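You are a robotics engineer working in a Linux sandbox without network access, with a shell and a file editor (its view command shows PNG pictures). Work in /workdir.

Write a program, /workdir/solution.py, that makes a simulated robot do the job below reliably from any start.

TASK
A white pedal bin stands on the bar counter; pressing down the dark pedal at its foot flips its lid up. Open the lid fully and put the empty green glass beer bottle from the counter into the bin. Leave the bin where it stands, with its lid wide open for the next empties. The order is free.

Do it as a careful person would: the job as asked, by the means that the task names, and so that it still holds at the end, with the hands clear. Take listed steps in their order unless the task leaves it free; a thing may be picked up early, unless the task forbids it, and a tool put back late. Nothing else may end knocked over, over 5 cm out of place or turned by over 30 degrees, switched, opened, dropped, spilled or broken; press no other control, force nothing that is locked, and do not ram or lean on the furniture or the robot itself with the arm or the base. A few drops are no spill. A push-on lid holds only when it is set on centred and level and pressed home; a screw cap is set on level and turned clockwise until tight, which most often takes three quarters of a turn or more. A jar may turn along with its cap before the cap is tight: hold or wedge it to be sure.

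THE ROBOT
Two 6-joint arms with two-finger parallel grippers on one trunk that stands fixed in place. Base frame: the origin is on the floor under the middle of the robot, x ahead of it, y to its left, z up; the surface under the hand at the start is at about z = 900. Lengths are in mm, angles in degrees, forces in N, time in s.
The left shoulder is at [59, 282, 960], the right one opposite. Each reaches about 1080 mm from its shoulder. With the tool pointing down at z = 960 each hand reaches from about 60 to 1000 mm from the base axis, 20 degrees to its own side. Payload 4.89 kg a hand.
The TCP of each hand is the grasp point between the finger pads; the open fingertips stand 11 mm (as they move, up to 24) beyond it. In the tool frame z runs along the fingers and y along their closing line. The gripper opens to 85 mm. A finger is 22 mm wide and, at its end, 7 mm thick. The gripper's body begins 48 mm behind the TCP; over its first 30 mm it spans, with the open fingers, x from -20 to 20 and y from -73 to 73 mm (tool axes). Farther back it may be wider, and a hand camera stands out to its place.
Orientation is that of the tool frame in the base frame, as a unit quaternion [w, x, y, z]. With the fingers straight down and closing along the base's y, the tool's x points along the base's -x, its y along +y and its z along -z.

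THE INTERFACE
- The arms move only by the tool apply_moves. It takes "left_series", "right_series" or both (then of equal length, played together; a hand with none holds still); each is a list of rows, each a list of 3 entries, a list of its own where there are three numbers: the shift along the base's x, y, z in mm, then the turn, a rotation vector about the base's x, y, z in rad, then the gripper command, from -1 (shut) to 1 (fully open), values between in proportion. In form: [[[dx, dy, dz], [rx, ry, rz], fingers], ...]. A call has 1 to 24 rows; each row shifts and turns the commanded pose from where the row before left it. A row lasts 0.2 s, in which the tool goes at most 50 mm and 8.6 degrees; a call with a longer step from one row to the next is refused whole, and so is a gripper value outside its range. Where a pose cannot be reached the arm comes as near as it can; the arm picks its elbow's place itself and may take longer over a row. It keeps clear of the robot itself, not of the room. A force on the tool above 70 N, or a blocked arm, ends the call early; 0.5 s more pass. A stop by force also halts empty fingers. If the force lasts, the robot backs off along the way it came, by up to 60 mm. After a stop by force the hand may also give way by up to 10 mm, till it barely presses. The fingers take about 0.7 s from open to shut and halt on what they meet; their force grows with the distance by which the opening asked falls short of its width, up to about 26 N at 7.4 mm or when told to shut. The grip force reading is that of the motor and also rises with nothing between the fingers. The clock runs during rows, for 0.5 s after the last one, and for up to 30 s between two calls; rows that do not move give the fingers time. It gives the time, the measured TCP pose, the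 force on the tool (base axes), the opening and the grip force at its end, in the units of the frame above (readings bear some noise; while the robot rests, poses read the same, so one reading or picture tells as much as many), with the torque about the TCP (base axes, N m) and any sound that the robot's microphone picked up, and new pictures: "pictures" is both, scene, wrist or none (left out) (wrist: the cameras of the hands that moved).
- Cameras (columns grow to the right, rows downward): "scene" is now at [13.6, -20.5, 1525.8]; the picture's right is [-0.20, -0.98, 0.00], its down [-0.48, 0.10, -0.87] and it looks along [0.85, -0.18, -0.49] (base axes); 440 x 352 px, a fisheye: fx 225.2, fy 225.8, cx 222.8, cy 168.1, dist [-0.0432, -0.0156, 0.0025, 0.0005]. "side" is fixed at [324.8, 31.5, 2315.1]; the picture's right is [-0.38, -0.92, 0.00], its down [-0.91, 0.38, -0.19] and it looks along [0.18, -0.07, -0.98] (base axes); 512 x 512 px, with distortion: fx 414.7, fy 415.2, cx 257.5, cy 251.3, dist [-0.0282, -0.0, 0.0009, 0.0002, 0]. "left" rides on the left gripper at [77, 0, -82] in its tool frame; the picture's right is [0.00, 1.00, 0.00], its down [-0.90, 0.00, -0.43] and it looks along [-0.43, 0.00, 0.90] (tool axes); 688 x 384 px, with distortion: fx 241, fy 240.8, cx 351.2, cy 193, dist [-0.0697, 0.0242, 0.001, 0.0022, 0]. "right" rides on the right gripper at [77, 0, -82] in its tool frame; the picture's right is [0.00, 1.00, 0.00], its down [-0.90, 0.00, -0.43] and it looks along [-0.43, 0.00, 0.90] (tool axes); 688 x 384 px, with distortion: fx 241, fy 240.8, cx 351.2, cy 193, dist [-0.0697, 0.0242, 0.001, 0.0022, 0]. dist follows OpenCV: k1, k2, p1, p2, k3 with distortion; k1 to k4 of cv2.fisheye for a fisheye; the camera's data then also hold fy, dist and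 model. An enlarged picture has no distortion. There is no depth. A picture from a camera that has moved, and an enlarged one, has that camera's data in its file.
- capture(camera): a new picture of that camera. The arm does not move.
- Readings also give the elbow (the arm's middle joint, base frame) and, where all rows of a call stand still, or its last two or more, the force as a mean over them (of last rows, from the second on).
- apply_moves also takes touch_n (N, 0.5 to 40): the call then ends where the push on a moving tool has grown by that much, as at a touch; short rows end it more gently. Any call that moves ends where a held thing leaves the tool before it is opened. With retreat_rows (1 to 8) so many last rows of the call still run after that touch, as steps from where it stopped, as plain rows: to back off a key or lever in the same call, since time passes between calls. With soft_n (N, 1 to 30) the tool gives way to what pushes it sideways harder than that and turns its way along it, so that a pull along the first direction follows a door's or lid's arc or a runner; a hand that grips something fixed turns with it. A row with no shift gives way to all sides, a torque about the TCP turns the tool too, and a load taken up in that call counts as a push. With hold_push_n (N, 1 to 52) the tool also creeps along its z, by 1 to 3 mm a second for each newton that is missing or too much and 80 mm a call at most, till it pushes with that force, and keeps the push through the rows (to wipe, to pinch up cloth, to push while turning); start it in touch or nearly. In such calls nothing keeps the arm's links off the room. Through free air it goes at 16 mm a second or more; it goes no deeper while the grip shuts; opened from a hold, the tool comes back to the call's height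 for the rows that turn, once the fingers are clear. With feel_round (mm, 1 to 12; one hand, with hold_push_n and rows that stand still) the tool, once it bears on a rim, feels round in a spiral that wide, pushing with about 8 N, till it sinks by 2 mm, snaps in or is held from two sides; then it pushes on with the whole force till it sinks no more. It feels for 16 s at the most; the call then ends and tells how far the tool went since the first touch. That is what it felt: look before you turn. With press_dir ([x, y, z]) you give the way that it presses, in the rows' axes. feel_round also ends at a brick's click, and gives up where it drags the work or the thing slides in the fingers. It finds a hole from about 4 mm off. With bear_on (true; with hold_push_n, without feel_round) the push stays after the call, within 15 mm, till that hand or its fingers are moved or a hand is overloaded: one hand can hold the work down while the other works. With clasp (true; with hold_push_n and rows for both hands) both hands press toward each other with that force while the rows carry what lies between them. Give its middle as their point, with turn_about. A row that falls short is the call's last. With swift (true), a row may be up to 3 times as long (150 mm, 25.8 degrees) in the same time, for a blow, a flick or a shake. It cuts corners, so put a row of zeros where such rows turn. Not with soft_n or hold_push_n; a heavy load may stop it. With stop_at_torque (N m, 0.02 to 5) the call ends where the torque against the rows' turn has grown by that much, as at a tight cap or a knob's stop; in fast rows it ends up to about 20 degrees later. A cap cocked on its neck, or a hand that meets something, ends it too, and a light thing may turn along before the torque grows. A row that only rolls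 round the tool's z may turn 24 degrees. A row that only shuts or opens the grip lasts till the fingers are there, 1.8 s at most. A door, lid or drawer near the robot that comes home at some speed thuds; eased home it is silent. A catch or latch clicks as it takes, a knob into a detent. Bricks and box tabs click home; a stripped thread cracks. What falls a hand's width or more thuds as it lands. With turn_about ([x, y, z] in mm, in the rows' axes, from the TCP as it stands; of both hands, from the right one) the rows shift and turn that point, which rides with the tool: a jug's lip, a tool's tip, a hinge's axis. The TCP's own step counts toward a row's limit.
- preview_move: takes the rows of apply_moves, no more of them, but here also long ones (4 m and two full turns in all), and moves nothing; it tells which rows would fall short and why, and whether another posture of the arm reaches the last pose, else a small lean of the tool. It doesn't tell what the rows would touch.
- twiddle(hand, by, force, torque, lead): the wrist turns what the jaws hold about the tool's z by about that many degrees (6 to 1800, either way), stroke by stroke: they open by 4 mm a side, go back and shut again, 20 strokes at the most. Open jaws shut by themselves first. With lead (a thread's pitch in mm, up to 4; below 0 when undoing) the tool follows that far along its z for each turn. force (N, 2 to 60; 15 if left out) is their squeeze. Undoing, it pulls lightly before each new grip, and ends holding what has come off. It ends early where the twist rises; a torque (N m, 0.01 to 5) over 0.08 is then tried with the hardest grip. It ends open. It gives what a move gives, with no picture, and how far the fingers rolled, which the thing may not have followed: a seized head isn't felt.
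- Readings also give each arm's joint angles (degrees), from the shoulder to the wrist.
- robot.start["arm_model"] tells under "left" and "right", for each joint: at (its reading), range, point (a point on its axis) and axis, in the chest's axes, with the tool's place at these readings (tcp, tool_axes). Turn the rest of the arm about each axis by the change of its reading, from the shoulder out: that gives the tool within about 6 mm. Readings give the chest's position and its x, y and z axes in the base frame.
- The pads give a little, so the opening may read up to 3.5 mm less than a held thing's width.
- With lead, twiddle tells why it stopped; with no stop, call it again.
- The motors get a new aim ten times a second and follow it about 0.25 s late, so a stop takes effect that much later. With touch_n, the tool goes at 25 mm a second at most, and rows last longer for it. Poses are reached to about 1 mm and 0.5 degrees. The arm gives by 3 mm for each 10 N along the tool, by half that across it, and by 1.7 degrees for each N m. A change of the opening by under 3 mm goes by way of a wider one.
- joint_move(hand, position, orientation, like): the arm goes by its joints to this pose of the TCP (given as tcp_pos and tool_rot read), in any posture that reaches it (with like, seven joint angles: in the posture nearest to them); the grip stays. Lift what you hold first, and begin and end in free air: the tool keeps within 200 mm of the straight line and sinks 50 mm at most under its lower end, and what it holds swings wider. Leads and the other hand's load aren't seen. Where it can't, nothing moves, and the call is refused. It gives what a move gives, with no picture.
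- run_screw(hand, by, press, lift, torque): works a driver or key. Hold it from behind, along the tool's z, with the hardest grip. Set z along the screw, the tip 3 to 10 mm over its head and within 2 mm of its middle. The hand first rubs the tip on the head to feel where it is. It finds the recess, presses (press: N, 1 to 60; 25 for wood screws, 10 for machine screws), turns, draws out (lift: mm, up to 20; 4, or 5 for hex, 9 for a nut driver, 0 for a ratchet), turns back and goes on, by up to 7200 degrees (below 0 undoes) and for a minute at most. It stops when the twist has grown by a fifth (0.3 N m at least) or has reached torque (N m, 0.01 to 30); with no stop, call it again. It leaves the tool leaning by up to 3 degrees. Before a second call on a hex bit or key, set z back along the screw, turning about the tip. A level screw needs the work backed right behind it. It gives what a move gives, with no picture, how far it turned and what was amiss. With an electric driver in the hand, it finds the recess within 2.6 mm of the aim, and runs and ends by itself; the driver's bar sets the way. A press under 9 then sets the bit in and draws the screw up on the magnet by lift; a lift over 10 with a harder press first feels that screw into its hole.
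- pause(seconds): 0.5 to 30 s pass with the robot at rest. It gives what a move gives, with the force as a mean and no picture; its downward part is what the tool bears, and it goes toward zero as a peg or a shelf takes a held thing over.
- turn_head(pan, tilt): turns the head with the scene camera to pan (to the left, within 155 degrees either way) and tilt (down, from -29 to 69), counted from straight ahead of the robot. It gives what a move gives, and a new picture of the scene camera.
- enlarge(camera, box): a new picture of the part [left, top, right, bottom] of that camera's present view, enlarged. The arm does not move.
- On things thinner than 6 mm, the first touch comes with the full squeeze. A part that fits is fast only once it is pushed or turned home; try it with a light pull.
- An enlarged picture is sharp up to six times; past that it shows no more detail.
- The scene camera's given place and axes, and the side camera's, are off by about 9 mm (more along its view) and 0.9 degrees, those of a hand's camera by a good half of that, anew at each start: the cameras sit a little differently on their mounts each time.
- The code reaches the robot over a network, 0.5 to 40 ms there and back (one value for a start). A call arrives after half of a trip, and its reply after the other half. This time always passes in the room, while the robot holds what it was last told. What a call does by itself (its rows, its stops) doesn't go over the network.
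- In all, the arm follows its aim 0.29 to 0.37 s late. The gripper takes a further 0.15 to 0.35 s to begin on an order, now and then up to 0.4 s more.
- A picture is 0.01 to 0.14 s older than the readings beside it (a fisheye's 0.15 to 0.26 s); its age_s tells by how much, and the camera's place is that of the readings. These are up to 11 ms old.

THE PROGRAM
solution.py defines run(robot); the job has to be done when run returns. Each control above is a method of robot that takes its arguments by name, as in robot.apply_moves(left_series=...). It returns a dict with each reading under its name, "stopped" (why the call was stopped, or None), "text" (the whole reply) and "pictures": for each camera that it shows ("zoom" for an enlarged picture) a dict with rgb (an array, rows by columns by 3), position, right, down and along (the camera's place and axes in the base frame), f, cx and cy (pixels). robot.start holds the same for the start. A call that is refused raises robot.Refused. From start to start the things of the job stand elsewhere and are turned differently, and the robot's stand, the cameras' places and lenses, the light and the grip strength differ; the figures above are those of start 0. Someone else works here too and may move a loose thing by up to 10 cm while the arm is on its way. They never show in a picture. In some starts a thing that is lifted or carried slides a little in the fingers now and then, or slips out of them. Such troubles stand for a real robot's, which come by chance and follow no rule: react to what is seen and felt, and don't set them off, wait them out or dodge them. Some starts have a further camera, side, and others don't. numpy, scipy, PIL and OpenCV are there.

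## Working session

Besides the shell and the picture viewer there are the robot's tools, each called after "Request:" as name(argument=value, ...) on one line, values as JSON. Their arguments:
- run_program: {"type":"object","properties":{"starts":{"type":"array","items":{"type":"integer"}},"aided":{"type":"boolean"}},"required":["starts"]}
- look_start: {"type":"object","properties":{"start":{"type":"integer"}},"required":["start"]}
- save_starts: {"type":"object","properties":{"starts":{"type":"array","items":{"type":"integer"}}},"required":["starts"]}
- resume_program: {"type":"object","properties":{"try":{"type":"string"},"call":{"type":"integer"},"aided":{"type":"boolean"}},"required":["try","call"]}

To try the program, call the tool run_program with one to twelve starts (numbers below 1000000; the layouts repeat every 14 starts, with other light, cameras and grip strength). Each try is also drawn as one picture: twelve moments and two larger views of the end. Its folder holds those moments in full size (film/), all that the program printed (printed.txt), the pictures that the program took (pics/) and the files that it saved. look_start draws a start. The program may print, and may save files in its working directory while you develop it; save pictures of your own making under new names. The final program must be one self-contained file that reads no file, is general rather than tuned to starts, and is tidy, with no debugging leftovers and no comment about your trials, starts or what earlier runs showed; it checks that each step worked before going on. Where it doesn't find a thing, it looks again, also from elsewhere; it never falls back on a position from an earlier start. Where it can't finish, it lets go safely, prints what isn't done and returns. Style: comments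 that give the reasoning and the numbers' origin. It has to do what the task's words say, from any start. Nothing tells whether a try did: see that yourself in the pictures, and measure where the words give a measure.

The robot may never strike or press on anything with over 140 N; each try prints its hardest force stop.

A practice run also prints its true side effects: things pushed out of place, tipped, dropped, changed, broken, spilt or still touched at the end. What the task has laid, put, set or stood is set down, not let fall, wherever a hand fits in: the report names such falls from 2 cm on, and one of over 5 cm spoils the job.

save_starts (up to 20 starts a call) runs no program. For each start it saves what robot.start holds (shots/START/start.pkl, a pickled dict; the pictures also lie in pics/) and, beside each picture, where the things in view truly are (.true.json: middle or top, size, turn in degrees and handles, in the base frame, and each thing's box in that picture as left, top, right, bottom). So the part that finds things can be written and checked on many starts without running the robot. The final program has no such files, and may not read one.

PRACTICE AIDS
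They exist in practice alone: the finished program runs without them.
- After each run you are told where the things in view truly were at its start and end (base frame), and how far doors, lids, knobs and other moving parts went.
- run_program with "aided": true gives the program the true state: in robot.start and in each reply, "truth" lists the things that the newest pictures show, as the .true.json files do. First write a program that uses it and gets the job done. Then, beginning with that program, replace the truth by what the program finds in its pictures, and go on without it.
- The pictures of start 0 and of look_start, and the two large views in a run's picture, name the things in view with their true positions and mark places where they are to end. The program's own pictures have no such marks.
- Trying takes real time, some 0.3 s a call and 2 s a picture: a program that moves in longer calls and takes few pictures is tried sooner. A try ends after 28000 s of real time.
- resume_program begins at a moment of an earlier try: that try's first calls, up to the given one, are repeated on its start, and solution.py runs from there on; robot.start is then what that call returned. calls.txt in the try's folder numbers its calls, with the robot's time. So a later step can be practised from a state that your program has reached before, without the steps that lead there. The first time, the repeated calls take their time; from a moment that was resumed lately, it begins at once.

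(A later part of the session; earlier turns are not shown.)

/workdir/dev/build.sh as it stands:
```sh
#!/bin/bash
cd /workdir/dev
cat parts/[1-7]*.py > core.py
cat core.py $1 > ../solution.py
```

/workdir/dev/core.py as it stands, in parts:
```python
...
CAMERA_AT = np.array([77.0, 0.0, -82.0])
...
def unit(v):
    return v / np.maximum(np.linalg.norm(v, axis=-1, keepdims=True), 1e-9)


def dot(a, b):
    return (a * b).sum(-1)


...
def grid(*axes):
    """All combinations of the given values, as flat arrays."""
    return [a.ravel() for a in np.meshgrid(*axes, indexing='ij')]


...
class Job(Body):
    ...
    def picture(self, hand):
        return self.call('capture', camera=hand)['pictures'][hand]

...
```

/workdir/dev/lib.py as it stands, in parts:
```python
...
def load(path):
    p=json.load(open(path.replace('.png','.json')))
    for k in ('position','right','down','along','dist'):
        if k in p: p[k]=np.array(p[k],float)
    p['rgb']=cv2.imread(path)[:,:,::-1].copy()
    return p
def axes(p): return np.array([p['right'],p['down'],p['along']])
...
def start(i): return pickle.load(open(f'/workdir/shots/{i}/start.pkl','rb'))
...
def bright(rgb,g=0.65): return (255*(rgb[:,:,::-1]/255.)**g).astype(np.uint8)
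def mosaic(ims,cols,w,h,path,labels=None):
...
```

Request:
resume_program(try="014_start5", call=37, aided=true)

```text
start 5: the program ran to its end; ended at 87 s after 9 calls; force stops 0; side effects: bin pedal is still touched; picture: runs/015_start5/film.png
truly, at the start (base frame, mm): pedal bin lid middle [702.0, -82.0, 1263.0], turned to -0.0 degrees (shut 0.0, open 94.0); empty beer bottle middle [424.0, -122.0, 1014.0], turned 151.0 degrees; pedal bin middle [701.0, -82.0, 1072.0], turned 93.0 degrees; paper cup middle [571.0, 402.0, 933.0], turned -90.0 degrees; order pad middle [441.0, 277.0, 904.0], turned -110.0 degrees; marker pen middle [578.0, 216.0, 909.0], turned 5.0 degrees; cream bowl middle [668.0, 326.0, 928.0], turned -90.0 degrees; paper napkins middle [696.0, 155.0, 966.0], turned -70.0 degrees; yellow token tin lid middle [466.0, 529.0, 969.0], turned to -0.0 degrees (shut 0.0, open 95.0); olive money case lid middle [627.0, 521.0, 979.0], turned to -0.0 degrees (shut 0.0, open 95.0); sticky notes middle [533.0, 114.0, 905.0], turned -80.0 degrees; bar lamp switch middle [690.0, -371.0, 919.0], turned to 10.0 degrees (shut -10.0, open 10.0); napkin holder middle [696.0, 155.0, 947.0], turned -70.0 degrees; yellow token tin middle [467.0, 529.0, 930.0], turned -86.0 degrees; olive money case middle [628.0, 521.0, 935.0], turned -86.0 degrees
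truly, at the end (base frame, mm): pedal bin lid middle [701.0, -82.0, 1271.0], turned to 3.6 degrees (shut 0.0, open 94.0); empty beer bottle middle [424.0, -122.0, 1014.0], turned 151.0 degrees; pedal bin middle [701.0, -82.0, 1073.0], turned 93.0 degrees; pedal middle [851.0, -75.0, 938.0], turned to 0.3 degrees (shut 0.0, open 6.0); paper napkins middle [696.0, 155.0, 966.0], turned -70.0 degrees; napkin holder middle [696.0, 155.0, 947.0], turned -70.0 degrees; sticky notes middle [533.0, 114.0, 905.0], turned -80.0 degrees; marker pen middle [578.0, 216.0, 909.0], turned 5.0 degrees; bar lamp switch middle [690.0, -371.0, 919.0], turned to 10.0 degrees (shut -10.0, open 10.0); cream bowl middle [668.0, 326.0, 928.0], turned -90.0 degrees
truly, parts that move: pedal bin lid turns from 0 (shut) to 94 (open) degrees: -0 at the start, -0 to 3.6 on the way, 3.6 at the end; yellow token tin lid turns from 0 (shut) to 95 (open) degrees: -0 at the start, -0 to -0 on the way, -0 at the end; olive money case lid turns from 0 (shut) to 95 (open) degrees: -0 at the start, -0 to -0 on the way, -0 at the end; bar lamp switch turns from -10 (shut) to 10 (open) degrees: 10 at the start, 10 to 10 on the way, 10 at the end; pedal turns from 0 (shut) to 6 (open) degrees: -0 at the start, -0 to 0.3 on the way, 0.3 at the end
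[862.3, -31.7, 962.8] [-1.41, -0.79, 20.22] 3.5 [701.0, -82.0, 1072.0] 93.0 0
[862.3, -31.6, 962.7] [-1.57, -0.51, 25.21] 3.5 [701.0, -82.0, 1072.0] 93.0 0
[862.2, -31.5, 962.7] [1.99, -2.41, 26.7] 3.5 [701.0, -82.0, 1072.0] 93.0 0
[862.3, -31.5, 962.7] [-2.21, -0.82, 30.55] 3.5 [701.0, -82.0, 1072.0] 93.0 0
[862.3, -31.4, 962.7] [-2.71, -1.18, 34.05] 3.5 [701.0, -82.0, 1072.0] 93.0 0
[862.3, -31.4, 962.6] [-2.73, 0.64, 39.12] 3.5 [701.0, -82.0, 1072.0] 93.0 0
[862.3, -31.3, 962.6] [-2.87, -0.98, 42.55] 3.6 [701.0, -82.0, 1072.0] 93.0 0
[862.4, -31.3, 962.5] [-7.13, 2.1, 46.37] 3.6 [701.0, -82.0, 1073.0] 93.0 0
```

Request:
resume_program(try="014_start1", call=37, aided=true)

```text
start 1: the program ran to its end; ended at 85 s after 10 calls; force stops 0; side effects: bin pedal is still touched; picture: runs/016_start1/film.png
truly, at the start (base frame, mm): pedal bin lid middle [802.0, -163.0, 1263.0], turned to -0.0 degrees (shut 0.0, open 94.0); empty beer bottle middle [305.0, -31.0, 1014.0], turned -60.0 degrees; pedal bin middle [802.0, -164.0, 1072.0], turned -178.0 degrees; paper cup middle [560.0, 352.0, 933.0], turned -90.0 degrees; olive money case lid middle [616.0, 471.0, 979.0], turned to -0.0 degrees (shut 0.0, open 95.0); yellow token tin lid middle [455.0, 479.0, 969.0], turned to -0.0 degrees (shut 0.0, open 95.0); cream bowl middle [657.0, 276.0, 928.0], turned -90.0 degrees; order pad middle [430.0, 227.0, 904.0], turned -110.0 degrees; marker pen middle [567.0, 166.0, 909.0], turned 5.0 degrees; paper napkins middle [676.0, 100.0, 966.0], turned -70.0 degrees; yellow token tin middle [456.0, 479.0, 930.0], turned -86.0 degrees; olive money case middle [617.0, 471.0, 935.0], turned -86.0 degrees; bar lamp switch middle [690.0, -421.0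, 919.0], turned to 10.0 degrees (shut -10.0, open 10.0); sticky notes middle [522.0, 64.0, 905.0], turned -80.0 degrees; napkin holder middle [676.0, 100.0, 947.0], turned -70.0 degrees; cash box lid middle [421.0, 637.0, 1005.0], turned to -0.0 degrees (shut 0.0, open 100.0)
truly, at the end (base frame, mm): pedal bin lid middle [803.0, -174.0, 1305.0], turned to 19.5 degrees (shut 0.0, open 94.0); empty beer bottle middle [305.0, -31.0, 1014.0], turned -60.0 degrees; pedal bin middle [802.0, -164.0, 1073.0], turned -178.0 degrees; pedal middle [797.0, -14.0, 931.0], turned to 1.9 degrees (shut 0.0, open 6.0); paper napkins middle [676.0, 100.0, 966.0], turned -70.0 degrees; napkin holder middle [676.0, 100.0, 947.0], turned -70.0 degrees; marker pen middle [567.0, 166.0, 909.0], turned 5.0 degrees; sticky notes middle [522.0, 64.0, 905.0], turned -80.0 degrees; cream bowl middle [657.0, 276.0, 928.0], turned -90.0 degrees; paper cup middle [560.0, 352.0, 933.0], turned -90.0 degrees; order pad middle [430.0, 227.0, 904.0], turned -110.0 degrees; bar lamp switch middle [690.0, -421.0, 919.0], turned to 10.0 degrees (shut -10.0, open 10.0)
truly, parts that move: pedal bin lid turns from 0 (shut) to 94 (open) degrees: -0 at the start, -0 to 19.5 on the way, 19.5 at the end; olive money case lid turns from 0 (shut) to 95 (open) degrees: -0 at the start, -0 to -0 on the way, -0 at the end; yellow token tin lid turns from 0 (shut) to 95 (open) degrees: -0 at the start, -0 to -0 on the way, -0 at the end; bar lamp switch turns from -10 (shut) to 10 (open) degrees: 10 at the start, 10 to 10 on the way, 10 at the end; cash box lid turns from 0 (shut) to 100 (open) degrees: -0 at the start, -0 to -0 on the way, -0 at the end; pedal turns from 0 (shut) to 6 (open) degrees: -0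 at the start, -0 to 1.9 on the way, 1.9 at the end
[799.4, 4.1, 961.0] [-2.27, 2.03, 20.34] 19.0 [802.0, -164.0, 1072.0] -178.0 0
[799.4, 4.2, 960.9] [-2.49, 0.07, 24.3] 19.0 [802.0, -164.0, 1072.0] -178.0 0
[799.5, 4.3, 960.9] [-2.72, -0.31, 27.67] 19.1 [802.0, -164.0, 1072.0] -178.0 0
[799.5, 4.3, 960.8] [-3.54, -0.59, 31.35] 19.1 [802.0, -164.0, 1073.0] -178.0 0
[799.5, 4.3, 960.7] [-3.7, 2.03, 35.01] 19.2 [802.0, -164.0, 1073.0] -178.0 0
[799.5, 4.4, 960.7] [-4.21, 2.17, 38.27] 19.2 [802.0, -164.0, 1073.0] -178.0 0
[799.5, 4.4, 960.6] [-4.67, 2.3, 42.32] 19.3 [802.0, -164.0, 1073.0] -178.0 0
[799.5, 4.5, 960.6] [-5.11, 1.85, 43.56] 19.4 [802.0, -164.0, 1073.0] -178.0 0
[799.6, 4.5, 960.5] [-5.66, 1.75, 47.39] 19.5 [802.0, -164.0, 1073.0] -178.0 0
```

```bash
cd /workdir/dev; cat > parts/50_view.py <<'EOF'


# ---------------------------------------------------------------- seeing

class View:
    """A hand camera's picture, with its edges."""

    def __init__(self, picture, mount_error=(0, 0, 0)):
        self.picture, self.rgb = picture, np.asarray(picture['rgb'], np.float32)
        self.axes = np.array([picture['right'], picture['down'], picture['along']], float)
        self.eye = np.array(picture['position'], float) + np.array(mount_error) @ self.axes
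        # In the logarithm, a contrast counts the same in the shade as under the lamp.
        grey = cv2.GaussianBlur(np.log(self.rgb.mean(-1) + 25), (0, 0), 0.9)
        gx, gy = (cv2.Sobel(grey, cv2.CV_32F, *order) / 8 for order in ((1, 0), (0, 1)))
        ridge = cv2.Canny(*((4000 * g).astype(np.int16) for g in (gx, gy)), 20, 20, L2gradient=True) > 0
        # Squaring doubles the angle, so that both flanks of a thin line count alike.
        slope = gx + 1j * gy
        edges = ridge * slope ** 2 / (np.abs(slope) ** 2 + 0.015 ** 2)
        self.edges, self.blurred = np.dstack([edges.real, edges.imag]).astype(np.float32), {}

    def pixel(self, points):
        """Column + i * row of points; NaN outside the picture."""
        p, (k1, k2, p1, p2, k3) = self.picture, self.picture.get('dist', np.zeros(5))
        x, y, z = np.moveaxis((points - self.eye) @ self.axes.T, -1, 0)
        x, y = x / np.maximum(z, 1e-3), y / np.maximum(z, 1e-3)
        r2 = np.minimum(x * x + y * y, 4)
        gain = 1 + r2 * (k1 + r2 * (k2 + r2 * k3))
        u = p['cx'] + p['f'] * (x * gain + 2 * p1 * x * y + p2 * (r2 + 2 * x * x))
        v = p['cy'] + p.get('fy', p['f']) * (y * gain + 2 * p2 * x * y + p1 * (r2 + 2 * y * y))
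        inside = (r2 < 4) & (u > 1) & (u < self.rgb.shape[1] - 2) & (v > 1) & (v < self.rgb.shape[0] - 2)
        return np.where(inside, u + 1j * v, np.nan)

    @staticmethod
    def sample(image, pixel):
        """An image's values at pixels; NaN outside it."""
        seen = np.isfinite(pixel)
        values = np.full(pixel.shape, np.nan)
        values[seen] = map_coordinates(image, [pixel.imag[seen], pixel.real[seen]], order=1)
        return values

    def match(self, points, tangents, blur):
        """For each point of a contour, from -1 to 1: how well an edge within `blur` pixels runs along it."""
        if blur not in self.blurred:
            self.blurred[blur] = cv2.GaussianBlur(self.edges, (0, 0), blur) * blur * np.sqrt(2 * np.pi)
        pixel = self.pixel(points)
        across = -np.exp(2j * np.angle(self.pixel(points + 0.5 * tangents) - pixel))
        cos, sin = (self.sample(self.blurred[blur][..., k], pixel) for k in (0, 1))
        return np.clip(cos * across.real + sin * across.imag, -1, 1)


def outline(eye, base, axis, sides=(), rings=()):
    """Points and tangents of a round body's contour as seen from `eye`, for many bases (and axes) at once.

    sides: (height, radius) to (height, radius) in so many points; rings: height, radius and the angles
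    to be taken, counted from the side that faces the eye."""
    base, axis = base[..., None, :], np.broadcast_to(axis, base.shape)[..., None, :]
    rise = dot(eye - base, axis)[..., None]
    near = eye - base - rise * axis
    distance, near = np.linalg.norm(near, axis=-1, keepdims=True), unit(near)
    aside, points, tangents = np.cross(axis, near), [], []
    for (h0, r0), (h1, r1), count in sides:
        share, slope = (np.arange(count)[:, None] + 0.5) / count, (r1 - r0) / (h1 - h0)
        h, r = h0 + share * (h1 - h0), r0 + share * (r1 - r0)
        cos = (r + slope * (rise - h)) / np.maximum(distance, 1e-3)     # where the sight line grazes the cone
        sin = np.sqrt(np.where(np.abs(cos) < 1, 1 - cos ** 2, np.nan))
        for out in (cos * near + sin * aside, cos * near - sin * aside):
            points.append(base + h * axis + r * out)
            tangents.append(axis + slope * out)
    for h, r, angles in rings:
        cos, sin = np.cos(np.radians(angles))[:, None], np.sin(np.radians(angles))[:, None]
        points.append(base + h * axis + r * (cos * near + sin * aside))
        tangents.append(cos * aside - sin * near)
    return np.concatenate(points, -2), np.concatenate(tangents, -2)
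EOF
./build.sh aid.py; cat > pl.py <<'EOF'
from core import *
import lib, glob, pickle, os
from lib import load, bright, mosaic
np.set_printoptions(suppress=True, linewidth=160, precision=1)
def entries(run):
    run=glob.glob(f'/workdir/runs/{run}*')[0] if not run.startswith('/') else run
    log=pickle.load(open(run+'/log.pkl','rb'))
    fs=[f for f in sorted(glob.glob(run+'/pics/*.png')) if ('left' in f or 'right' in f) and not os.path.basename(f).startswith('000')]
    for e,f in zip(log,fs): e['file']=f
    return log
def draw(v,pts,im=None,col=(0,0,255),k=2):
    if im is None: im=cv2.resize(bright(v.rgb,0.7),None,fx=k,fy=k,interpolation=cv2.INTER_CUBIC)
    for z in v.pixel(pts).ravel():
        if np.isfinite(z): cv2.circle(im,(int((z.real+.5)*k*16-8),int((z.imag+.5)*k*16-8)),20,col,-1,cv2.LINE_AA,4)
    return im
def crop(v,im,pts,m=25,k=2):
    z=v.pixel(pts).ravel(); z=z[np.isfinite(z)]
    if not len(z): return im
    return im[max(int((z.imag.min()-m)*k),0):int((z.imag.max()+m)*k),max(int((z.real.min()-m)*k),0):int((z.real.max()+m)*k)]
EOF
python3 -c "
from pl import *
E=entries('014_start2')
for i,e in enumerate(E): print(i,e['hand'],e['why'],e['file'][-14:],end=' | ')
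ims=[]
for i in (0,2,3,4):
  v=View(load(E[i]['file'])); ims+=[bright(v.rgb), cv2.cvtColor((np.hypot(*v.edges.transpose(2,0,1))*255).astype(np.uint8),8)]
mosaic(ims,2,1000,558,'m.png')
"
```

```text
0 left look_from/survey s/005_left.png | 1 left look_from/survey s/007_left.png | 2 right look_from/survey /010_right.png | 3 right look_from/survey /014_right.png | 4 right look_from/survey /016_right.png | 5 left look_at/run s/021_left.png | 6 left look_from/retire s/023_left.png | 7 left open_lid/run s/029_left.png | 8 right open_lid/run /030_right.png | 9 left open_lid/run s/052_left.png | 10 left ease_lid_over/open_lid s/055_left.png | 11 left look_from/retire s/063_left.png | 12 right look_from/retire /067_right.png | 13 left look_from/survey s/072_left.png | 14 left look_from/survey s/075_left.png | 15 right look_from/survey /079_right.png | 16 right look_from/survey /083_right.png | 17 right look_from/survey /085_right.png | 18 left look_at/run s/089_left.png | 19 left look_from/retire s/092_left.png | 20 left pick/run s/096_left.png | 21 right pick/run /097_right.png | 22 left pick/run s/099_left.png | 23 right pick/run /100_right.png | 24 left pick/run s/105_left.png | 25 right pick/run /106_right.png | 26 left put/run s/110_left.png | 27 right put/run /111_right.png | 28 left put/run s/118_left.png | 29 left look_from/retire s/123_left.png | 30 right look_at/run /126_right.png | 31 right look_from/retire /129_right.png | 
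```

View /workdir/dev/m.png

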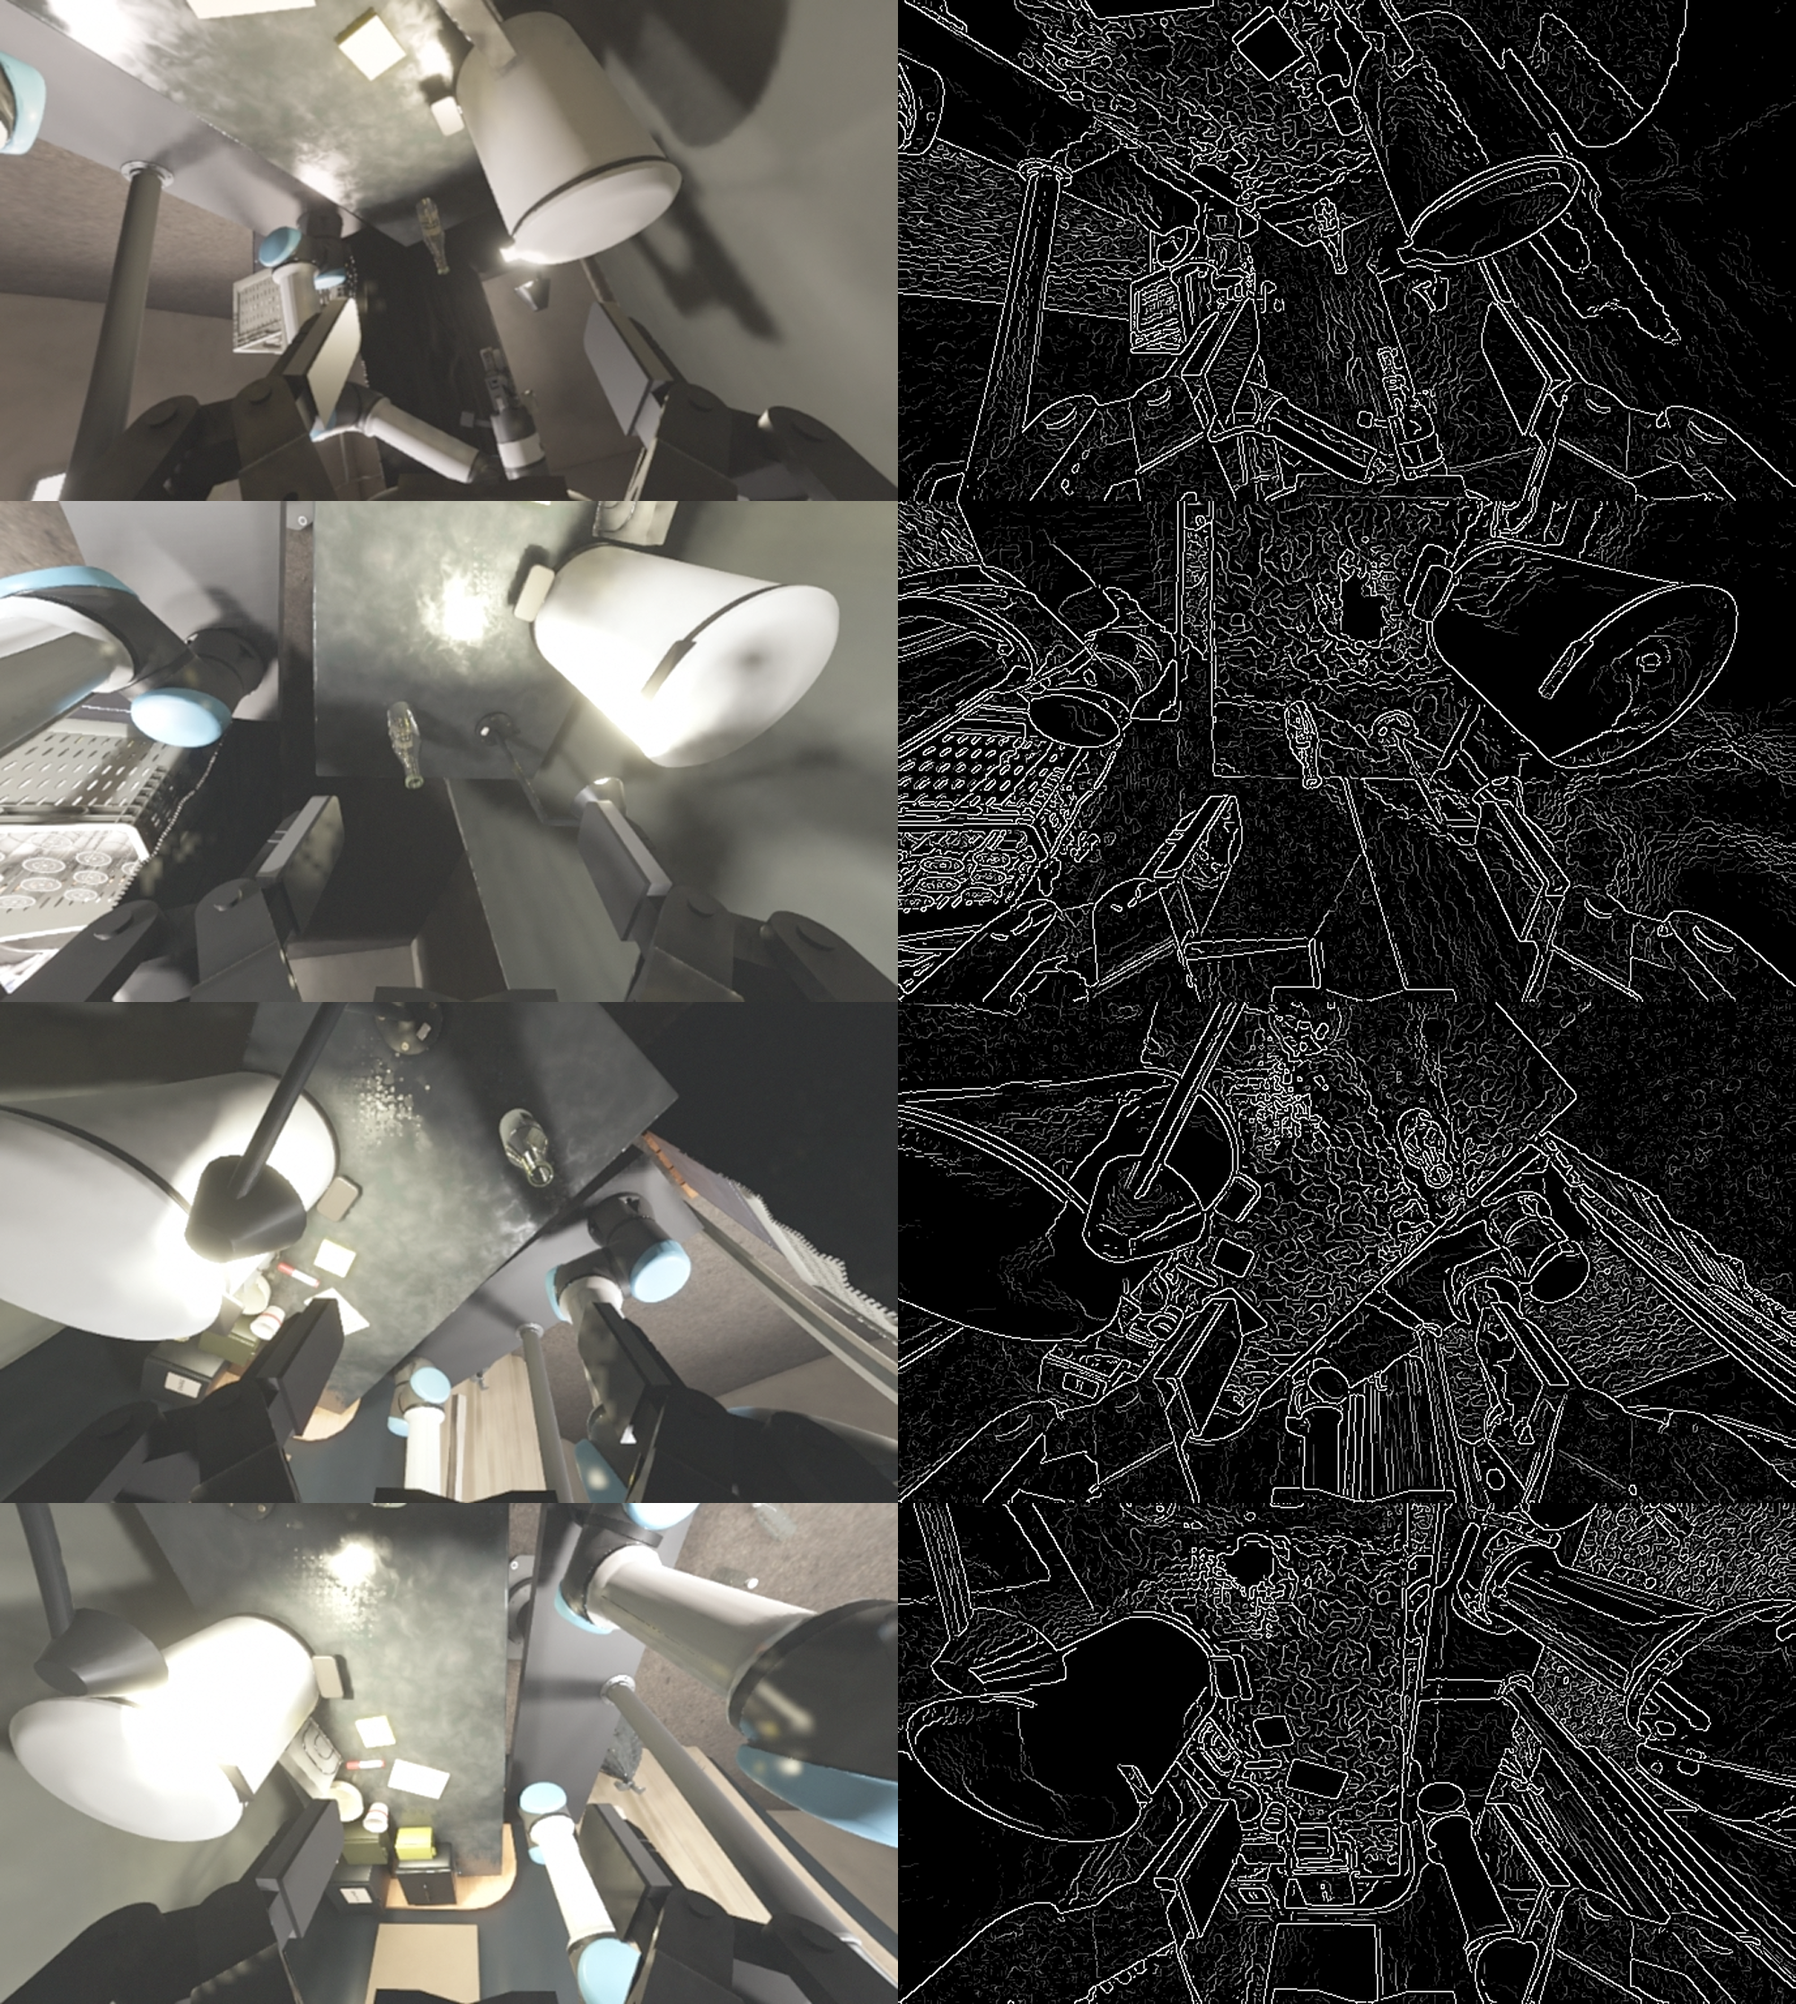

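```bash
cd /workdir/dev; cat > g1.py <<'EOF'
from pl import *
def seg(a,b,n):
    a,b=np.array(a,float),np.array(b,float); t=(np.arange(n)[:,None]+.5)/n
    return a+t*(b-a), np.tile(unit(b-a),(n,1))
def pads(w=85,tip=11,back=-26.5,th=7,hx=11):
    P=[];T=[]
    for s in (-1,1):
        y=s*w/2; yo=s*(w/2+th)
        for a,b,n in (((hx,y,back),(hx,y,tip),8),((hx,yo,back),(hx,yo,tip),8),((hx,y,tip),(-hx,y,tip),4),((-hx,y,tip),(-hx,y,back),8),((hx,y,back),(-hx,y,back),5),((hx,y,tip),(hx,yo,tip),2),((hx,y,back),(hx,yo,back),2)):
            p,t=seg(a,b,n); P.append(p); T.append(t)
    return np.vstack(P),np.vstack(T)
if __name__=='__main__':
  ims=[]
  for run in ('014_start2','014_start5','014_start1'):
    E=entries(run)
    for i in (0,2):
        e=E[i]; v=View(load(e['file'])); tcp,rot=e['pose']; P,T=pads(); P=tcp+P@rot.T
        ims.append(crop(v,draw(v,P,k=3),P,20,3))
  mosaic(ims,2,1000,400,'m.png')
EOF
python3 g1.py
```

```text
(no output)
```

View /workdir/dev/m.png

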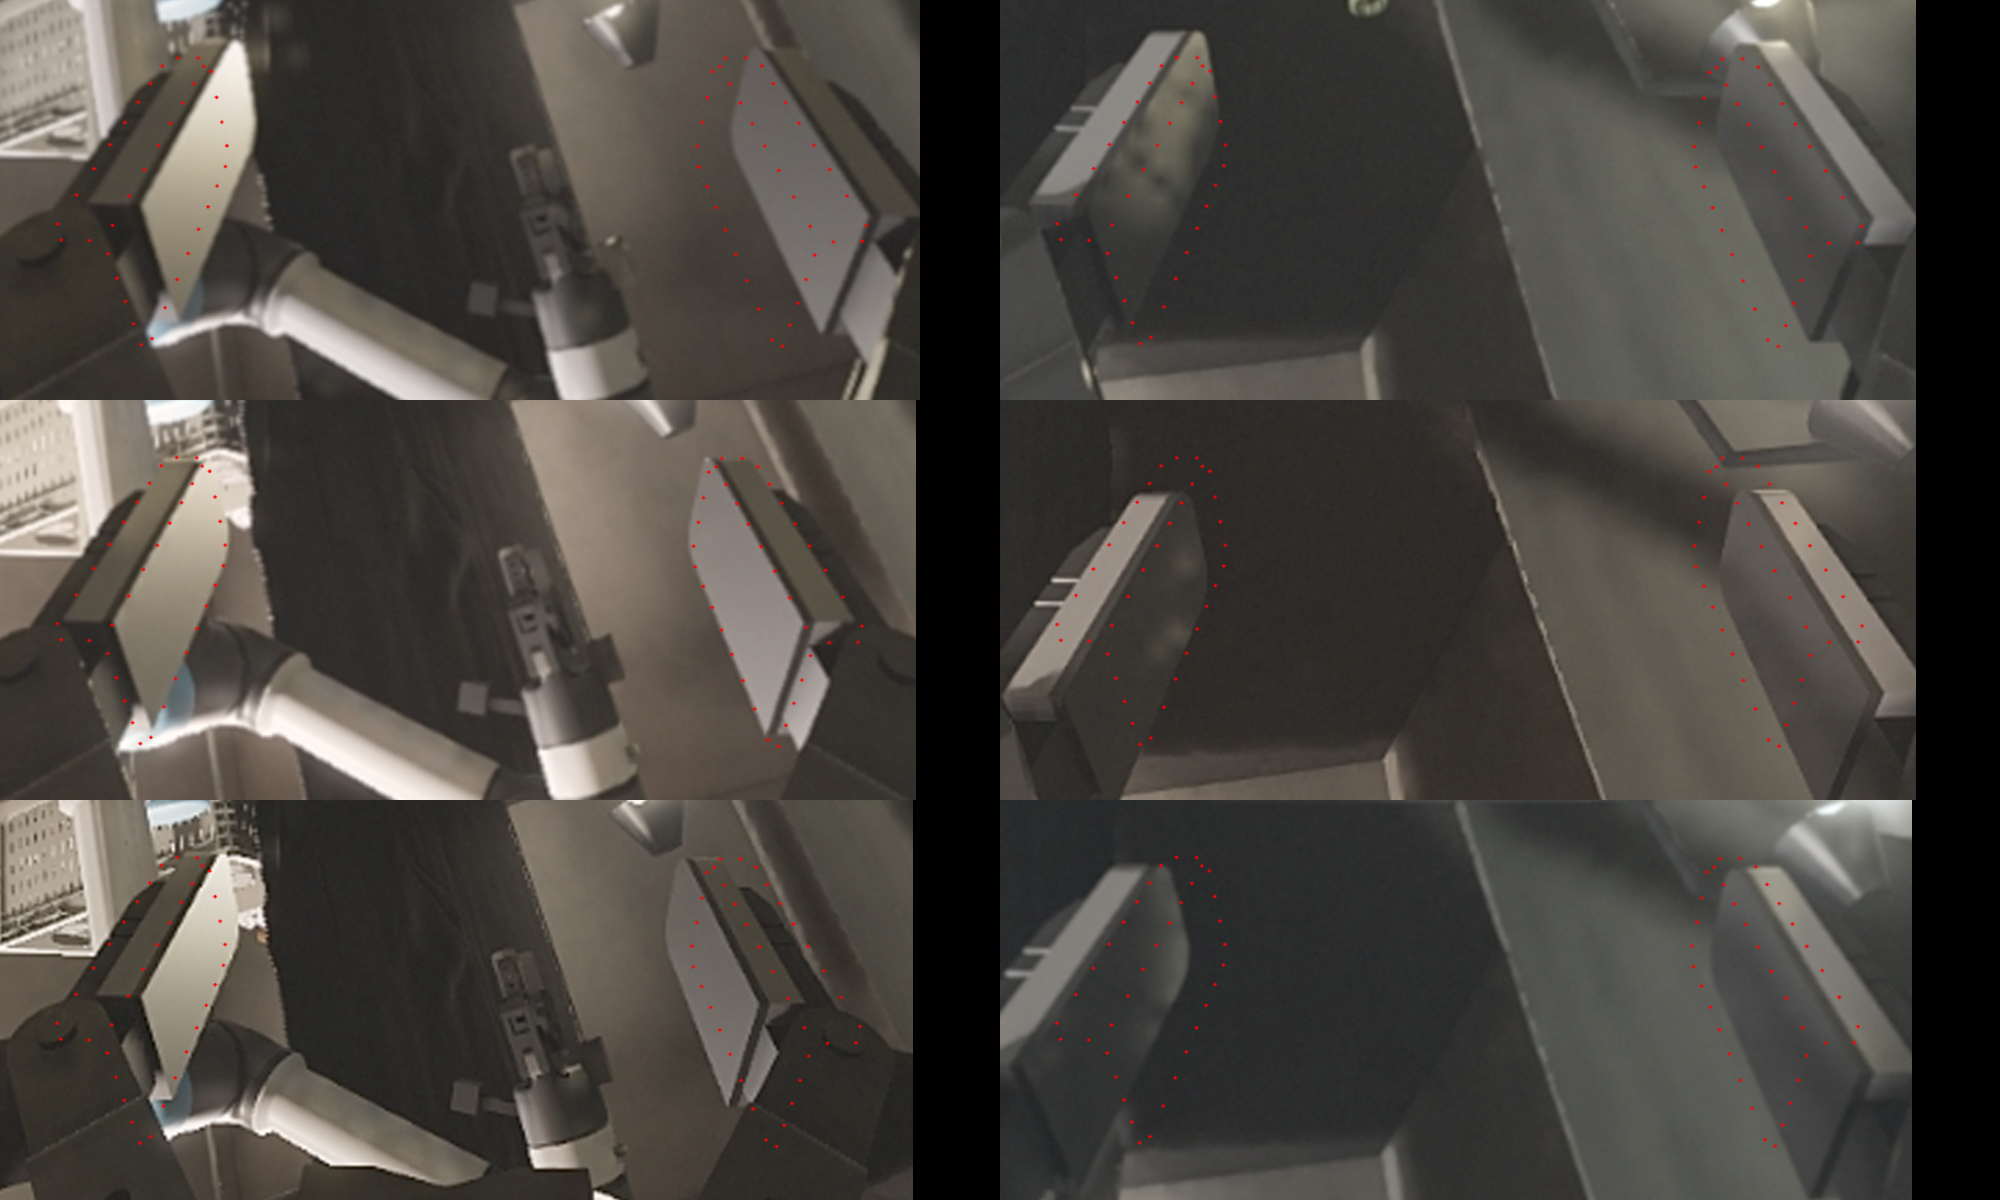

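```bash
cd /workdir/dev; cat >> parts/50_view.py <<'EOF'


def straight_edges(*edges):
    """Points and tangents along edges given as (start, end, count)."""
    points = [np.linspace(a, b, 2 * count + 1)[1::2] for a, b, count in edges]
    return np.vstack(points), np.vstack([[unit(np.subtract(b, a, dtype=float))] * count for a, b, count in edges])


def best_fit(score, start, reach, step, blurs=(3, 2, 1.2, 1.2), rivals=3):
    """The parameters within `reach` of `start` with the best score(parameters, blur), and that score.

    A few rival peaks of a coarse grid are each followed through ever finer ones."""
    reach, step = np.atleast_1d(reach), np.atleast_1d(step).astype(float)
    tried = start + np.stack(grid(*[np.arange(-r, r + s / 2, s) for r, s in zip(reach, step)]), -1)
    scores, around = score(tried, blurs[0]), np.stack(grid(*[np.arange(-2, 3)] * len(step)), -1) * step
    peaks = []
    for _ in range(rivals):
        best = tried[np.argmax(scores)]
        scores = np.where((np.abs(tried - best) < 2.5 * step).all(1), -np.inf, scores)
        for k, blur in enumerate(blurs[1:]):
            near = best + around / 2 ** (k + 1)
            finer = score(near, blur)
            best = near[np.argmax(finer)]
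        peaks.append((finer.max(), best))
    top, best = max(peaks, key=lambda peak: peak[0])
    return best, top


def support(views, contour, blur):
    """How well the pictures bear a contour out: its mean match. `contour` maps a view to points and tangents."""
    return np.mean([np.nan_to_num(view.match(*contour(view), blur)).mean(-1) for view in views], 0)


def mount_error(pictures):
    """How far a hand's camera sits from its nominal place (camera axes), by where its open fingers appear."""
    edges = []
    for inner, outer in ((42.5, 49.5), (-42.5, -49.5)):
        edges += [((11, inner, -26), (11, inner, 9), 8), ((11, outer, -26), (11, outer, 9), 8),
                  ((9, inner, 11), (-9, inner, 11), 4), ((-11, inner, 9), (-11, inner, -26), 8),
                  ((11, inner, -26.5), (-11, inner, -26.5), 5), ((11, inner, 10.5), (11, outer, 10.5), 3),
                  ((11, inner, -26.5), (11, outer, -26.5), 3)]
    points, tangents = straight_edges(*edges)
    points, tangents = (points - CAMERA_AT) @ CAMERA_AXES.T, tangents @ CAMERA_AXES.T
    views = [View(picture) for picture in pictures]

    def score(error, blur):
        return support(views, lambda v: (v.eye + (points - error[:, None]) @ v.axes, tangents @ v.axes), blur)

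    return best_fit(score, 0, (12, 12, 18), (1.5, 1.5, 3))
EOF
python3 - <<'EOF'
import sys; sys.path.insert(0,'/workdir/dev')
from lib import *
from scipy.spatial.transform import Rotation
np.set_printoptions(suppress=True,precision=3)
for i in (0,1,5,11):
  s=start(i)
  for h in ('left','right'):
    p=s['pictures'][h]; w,x,y,z=s[h+'_tool_rot']; R=Rotation.from_quat([x,y,z,w]).as_matrix()
    print(i,h,(p['position']-s[h+'_tcp_pos'])@R, p['along']@R, p['right']@R,p['f'],p['cx'],p['cy'])
EOF
```

```text
0 left [ 76.3   0.4 -81.2] [-0.43   0.     0.903] [0.001 1.    0.001] 241.0 351.2 193.0
0 right [ 77.6   1.1 -81.2] [-0.43   0.001  0.903] [ 0.001  1.    -0.   ] 241.0 351.2 193.0
1 left [ 76.4  -0.5 -81.5] [-0.429  0.001  0.903] [ 0.001  1.    -0.   ] 241.0 351.2 193.0
1 right [ 76.1   0.4 -81.4] [-0.429  0.001  0.903] [ 0.001  1.    -0.   ] 241.0 351.2 193.0
5 left [ 76.5  -0.4 -81.1] [-0.43  -0.     0.903] [-0.  1.  0.] 241.0 351.2 193.0
5 right [ 76.6   0.5 -81.1] [-0.43   0.     0.903] [-0.  1. -0.] 241.0 351.2 193.0
11 left [ 76.6   0.3 -81.3] [-0.431  0.001  0.902] [ 0.     1.    -0.001] 241.0 351.2 193.0
11 right [ 77.4   0.9 -81.3] [-0.431  0.001  0.902] [ 0.001  1.    -0.001] 241.0 351.2 193.0
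```

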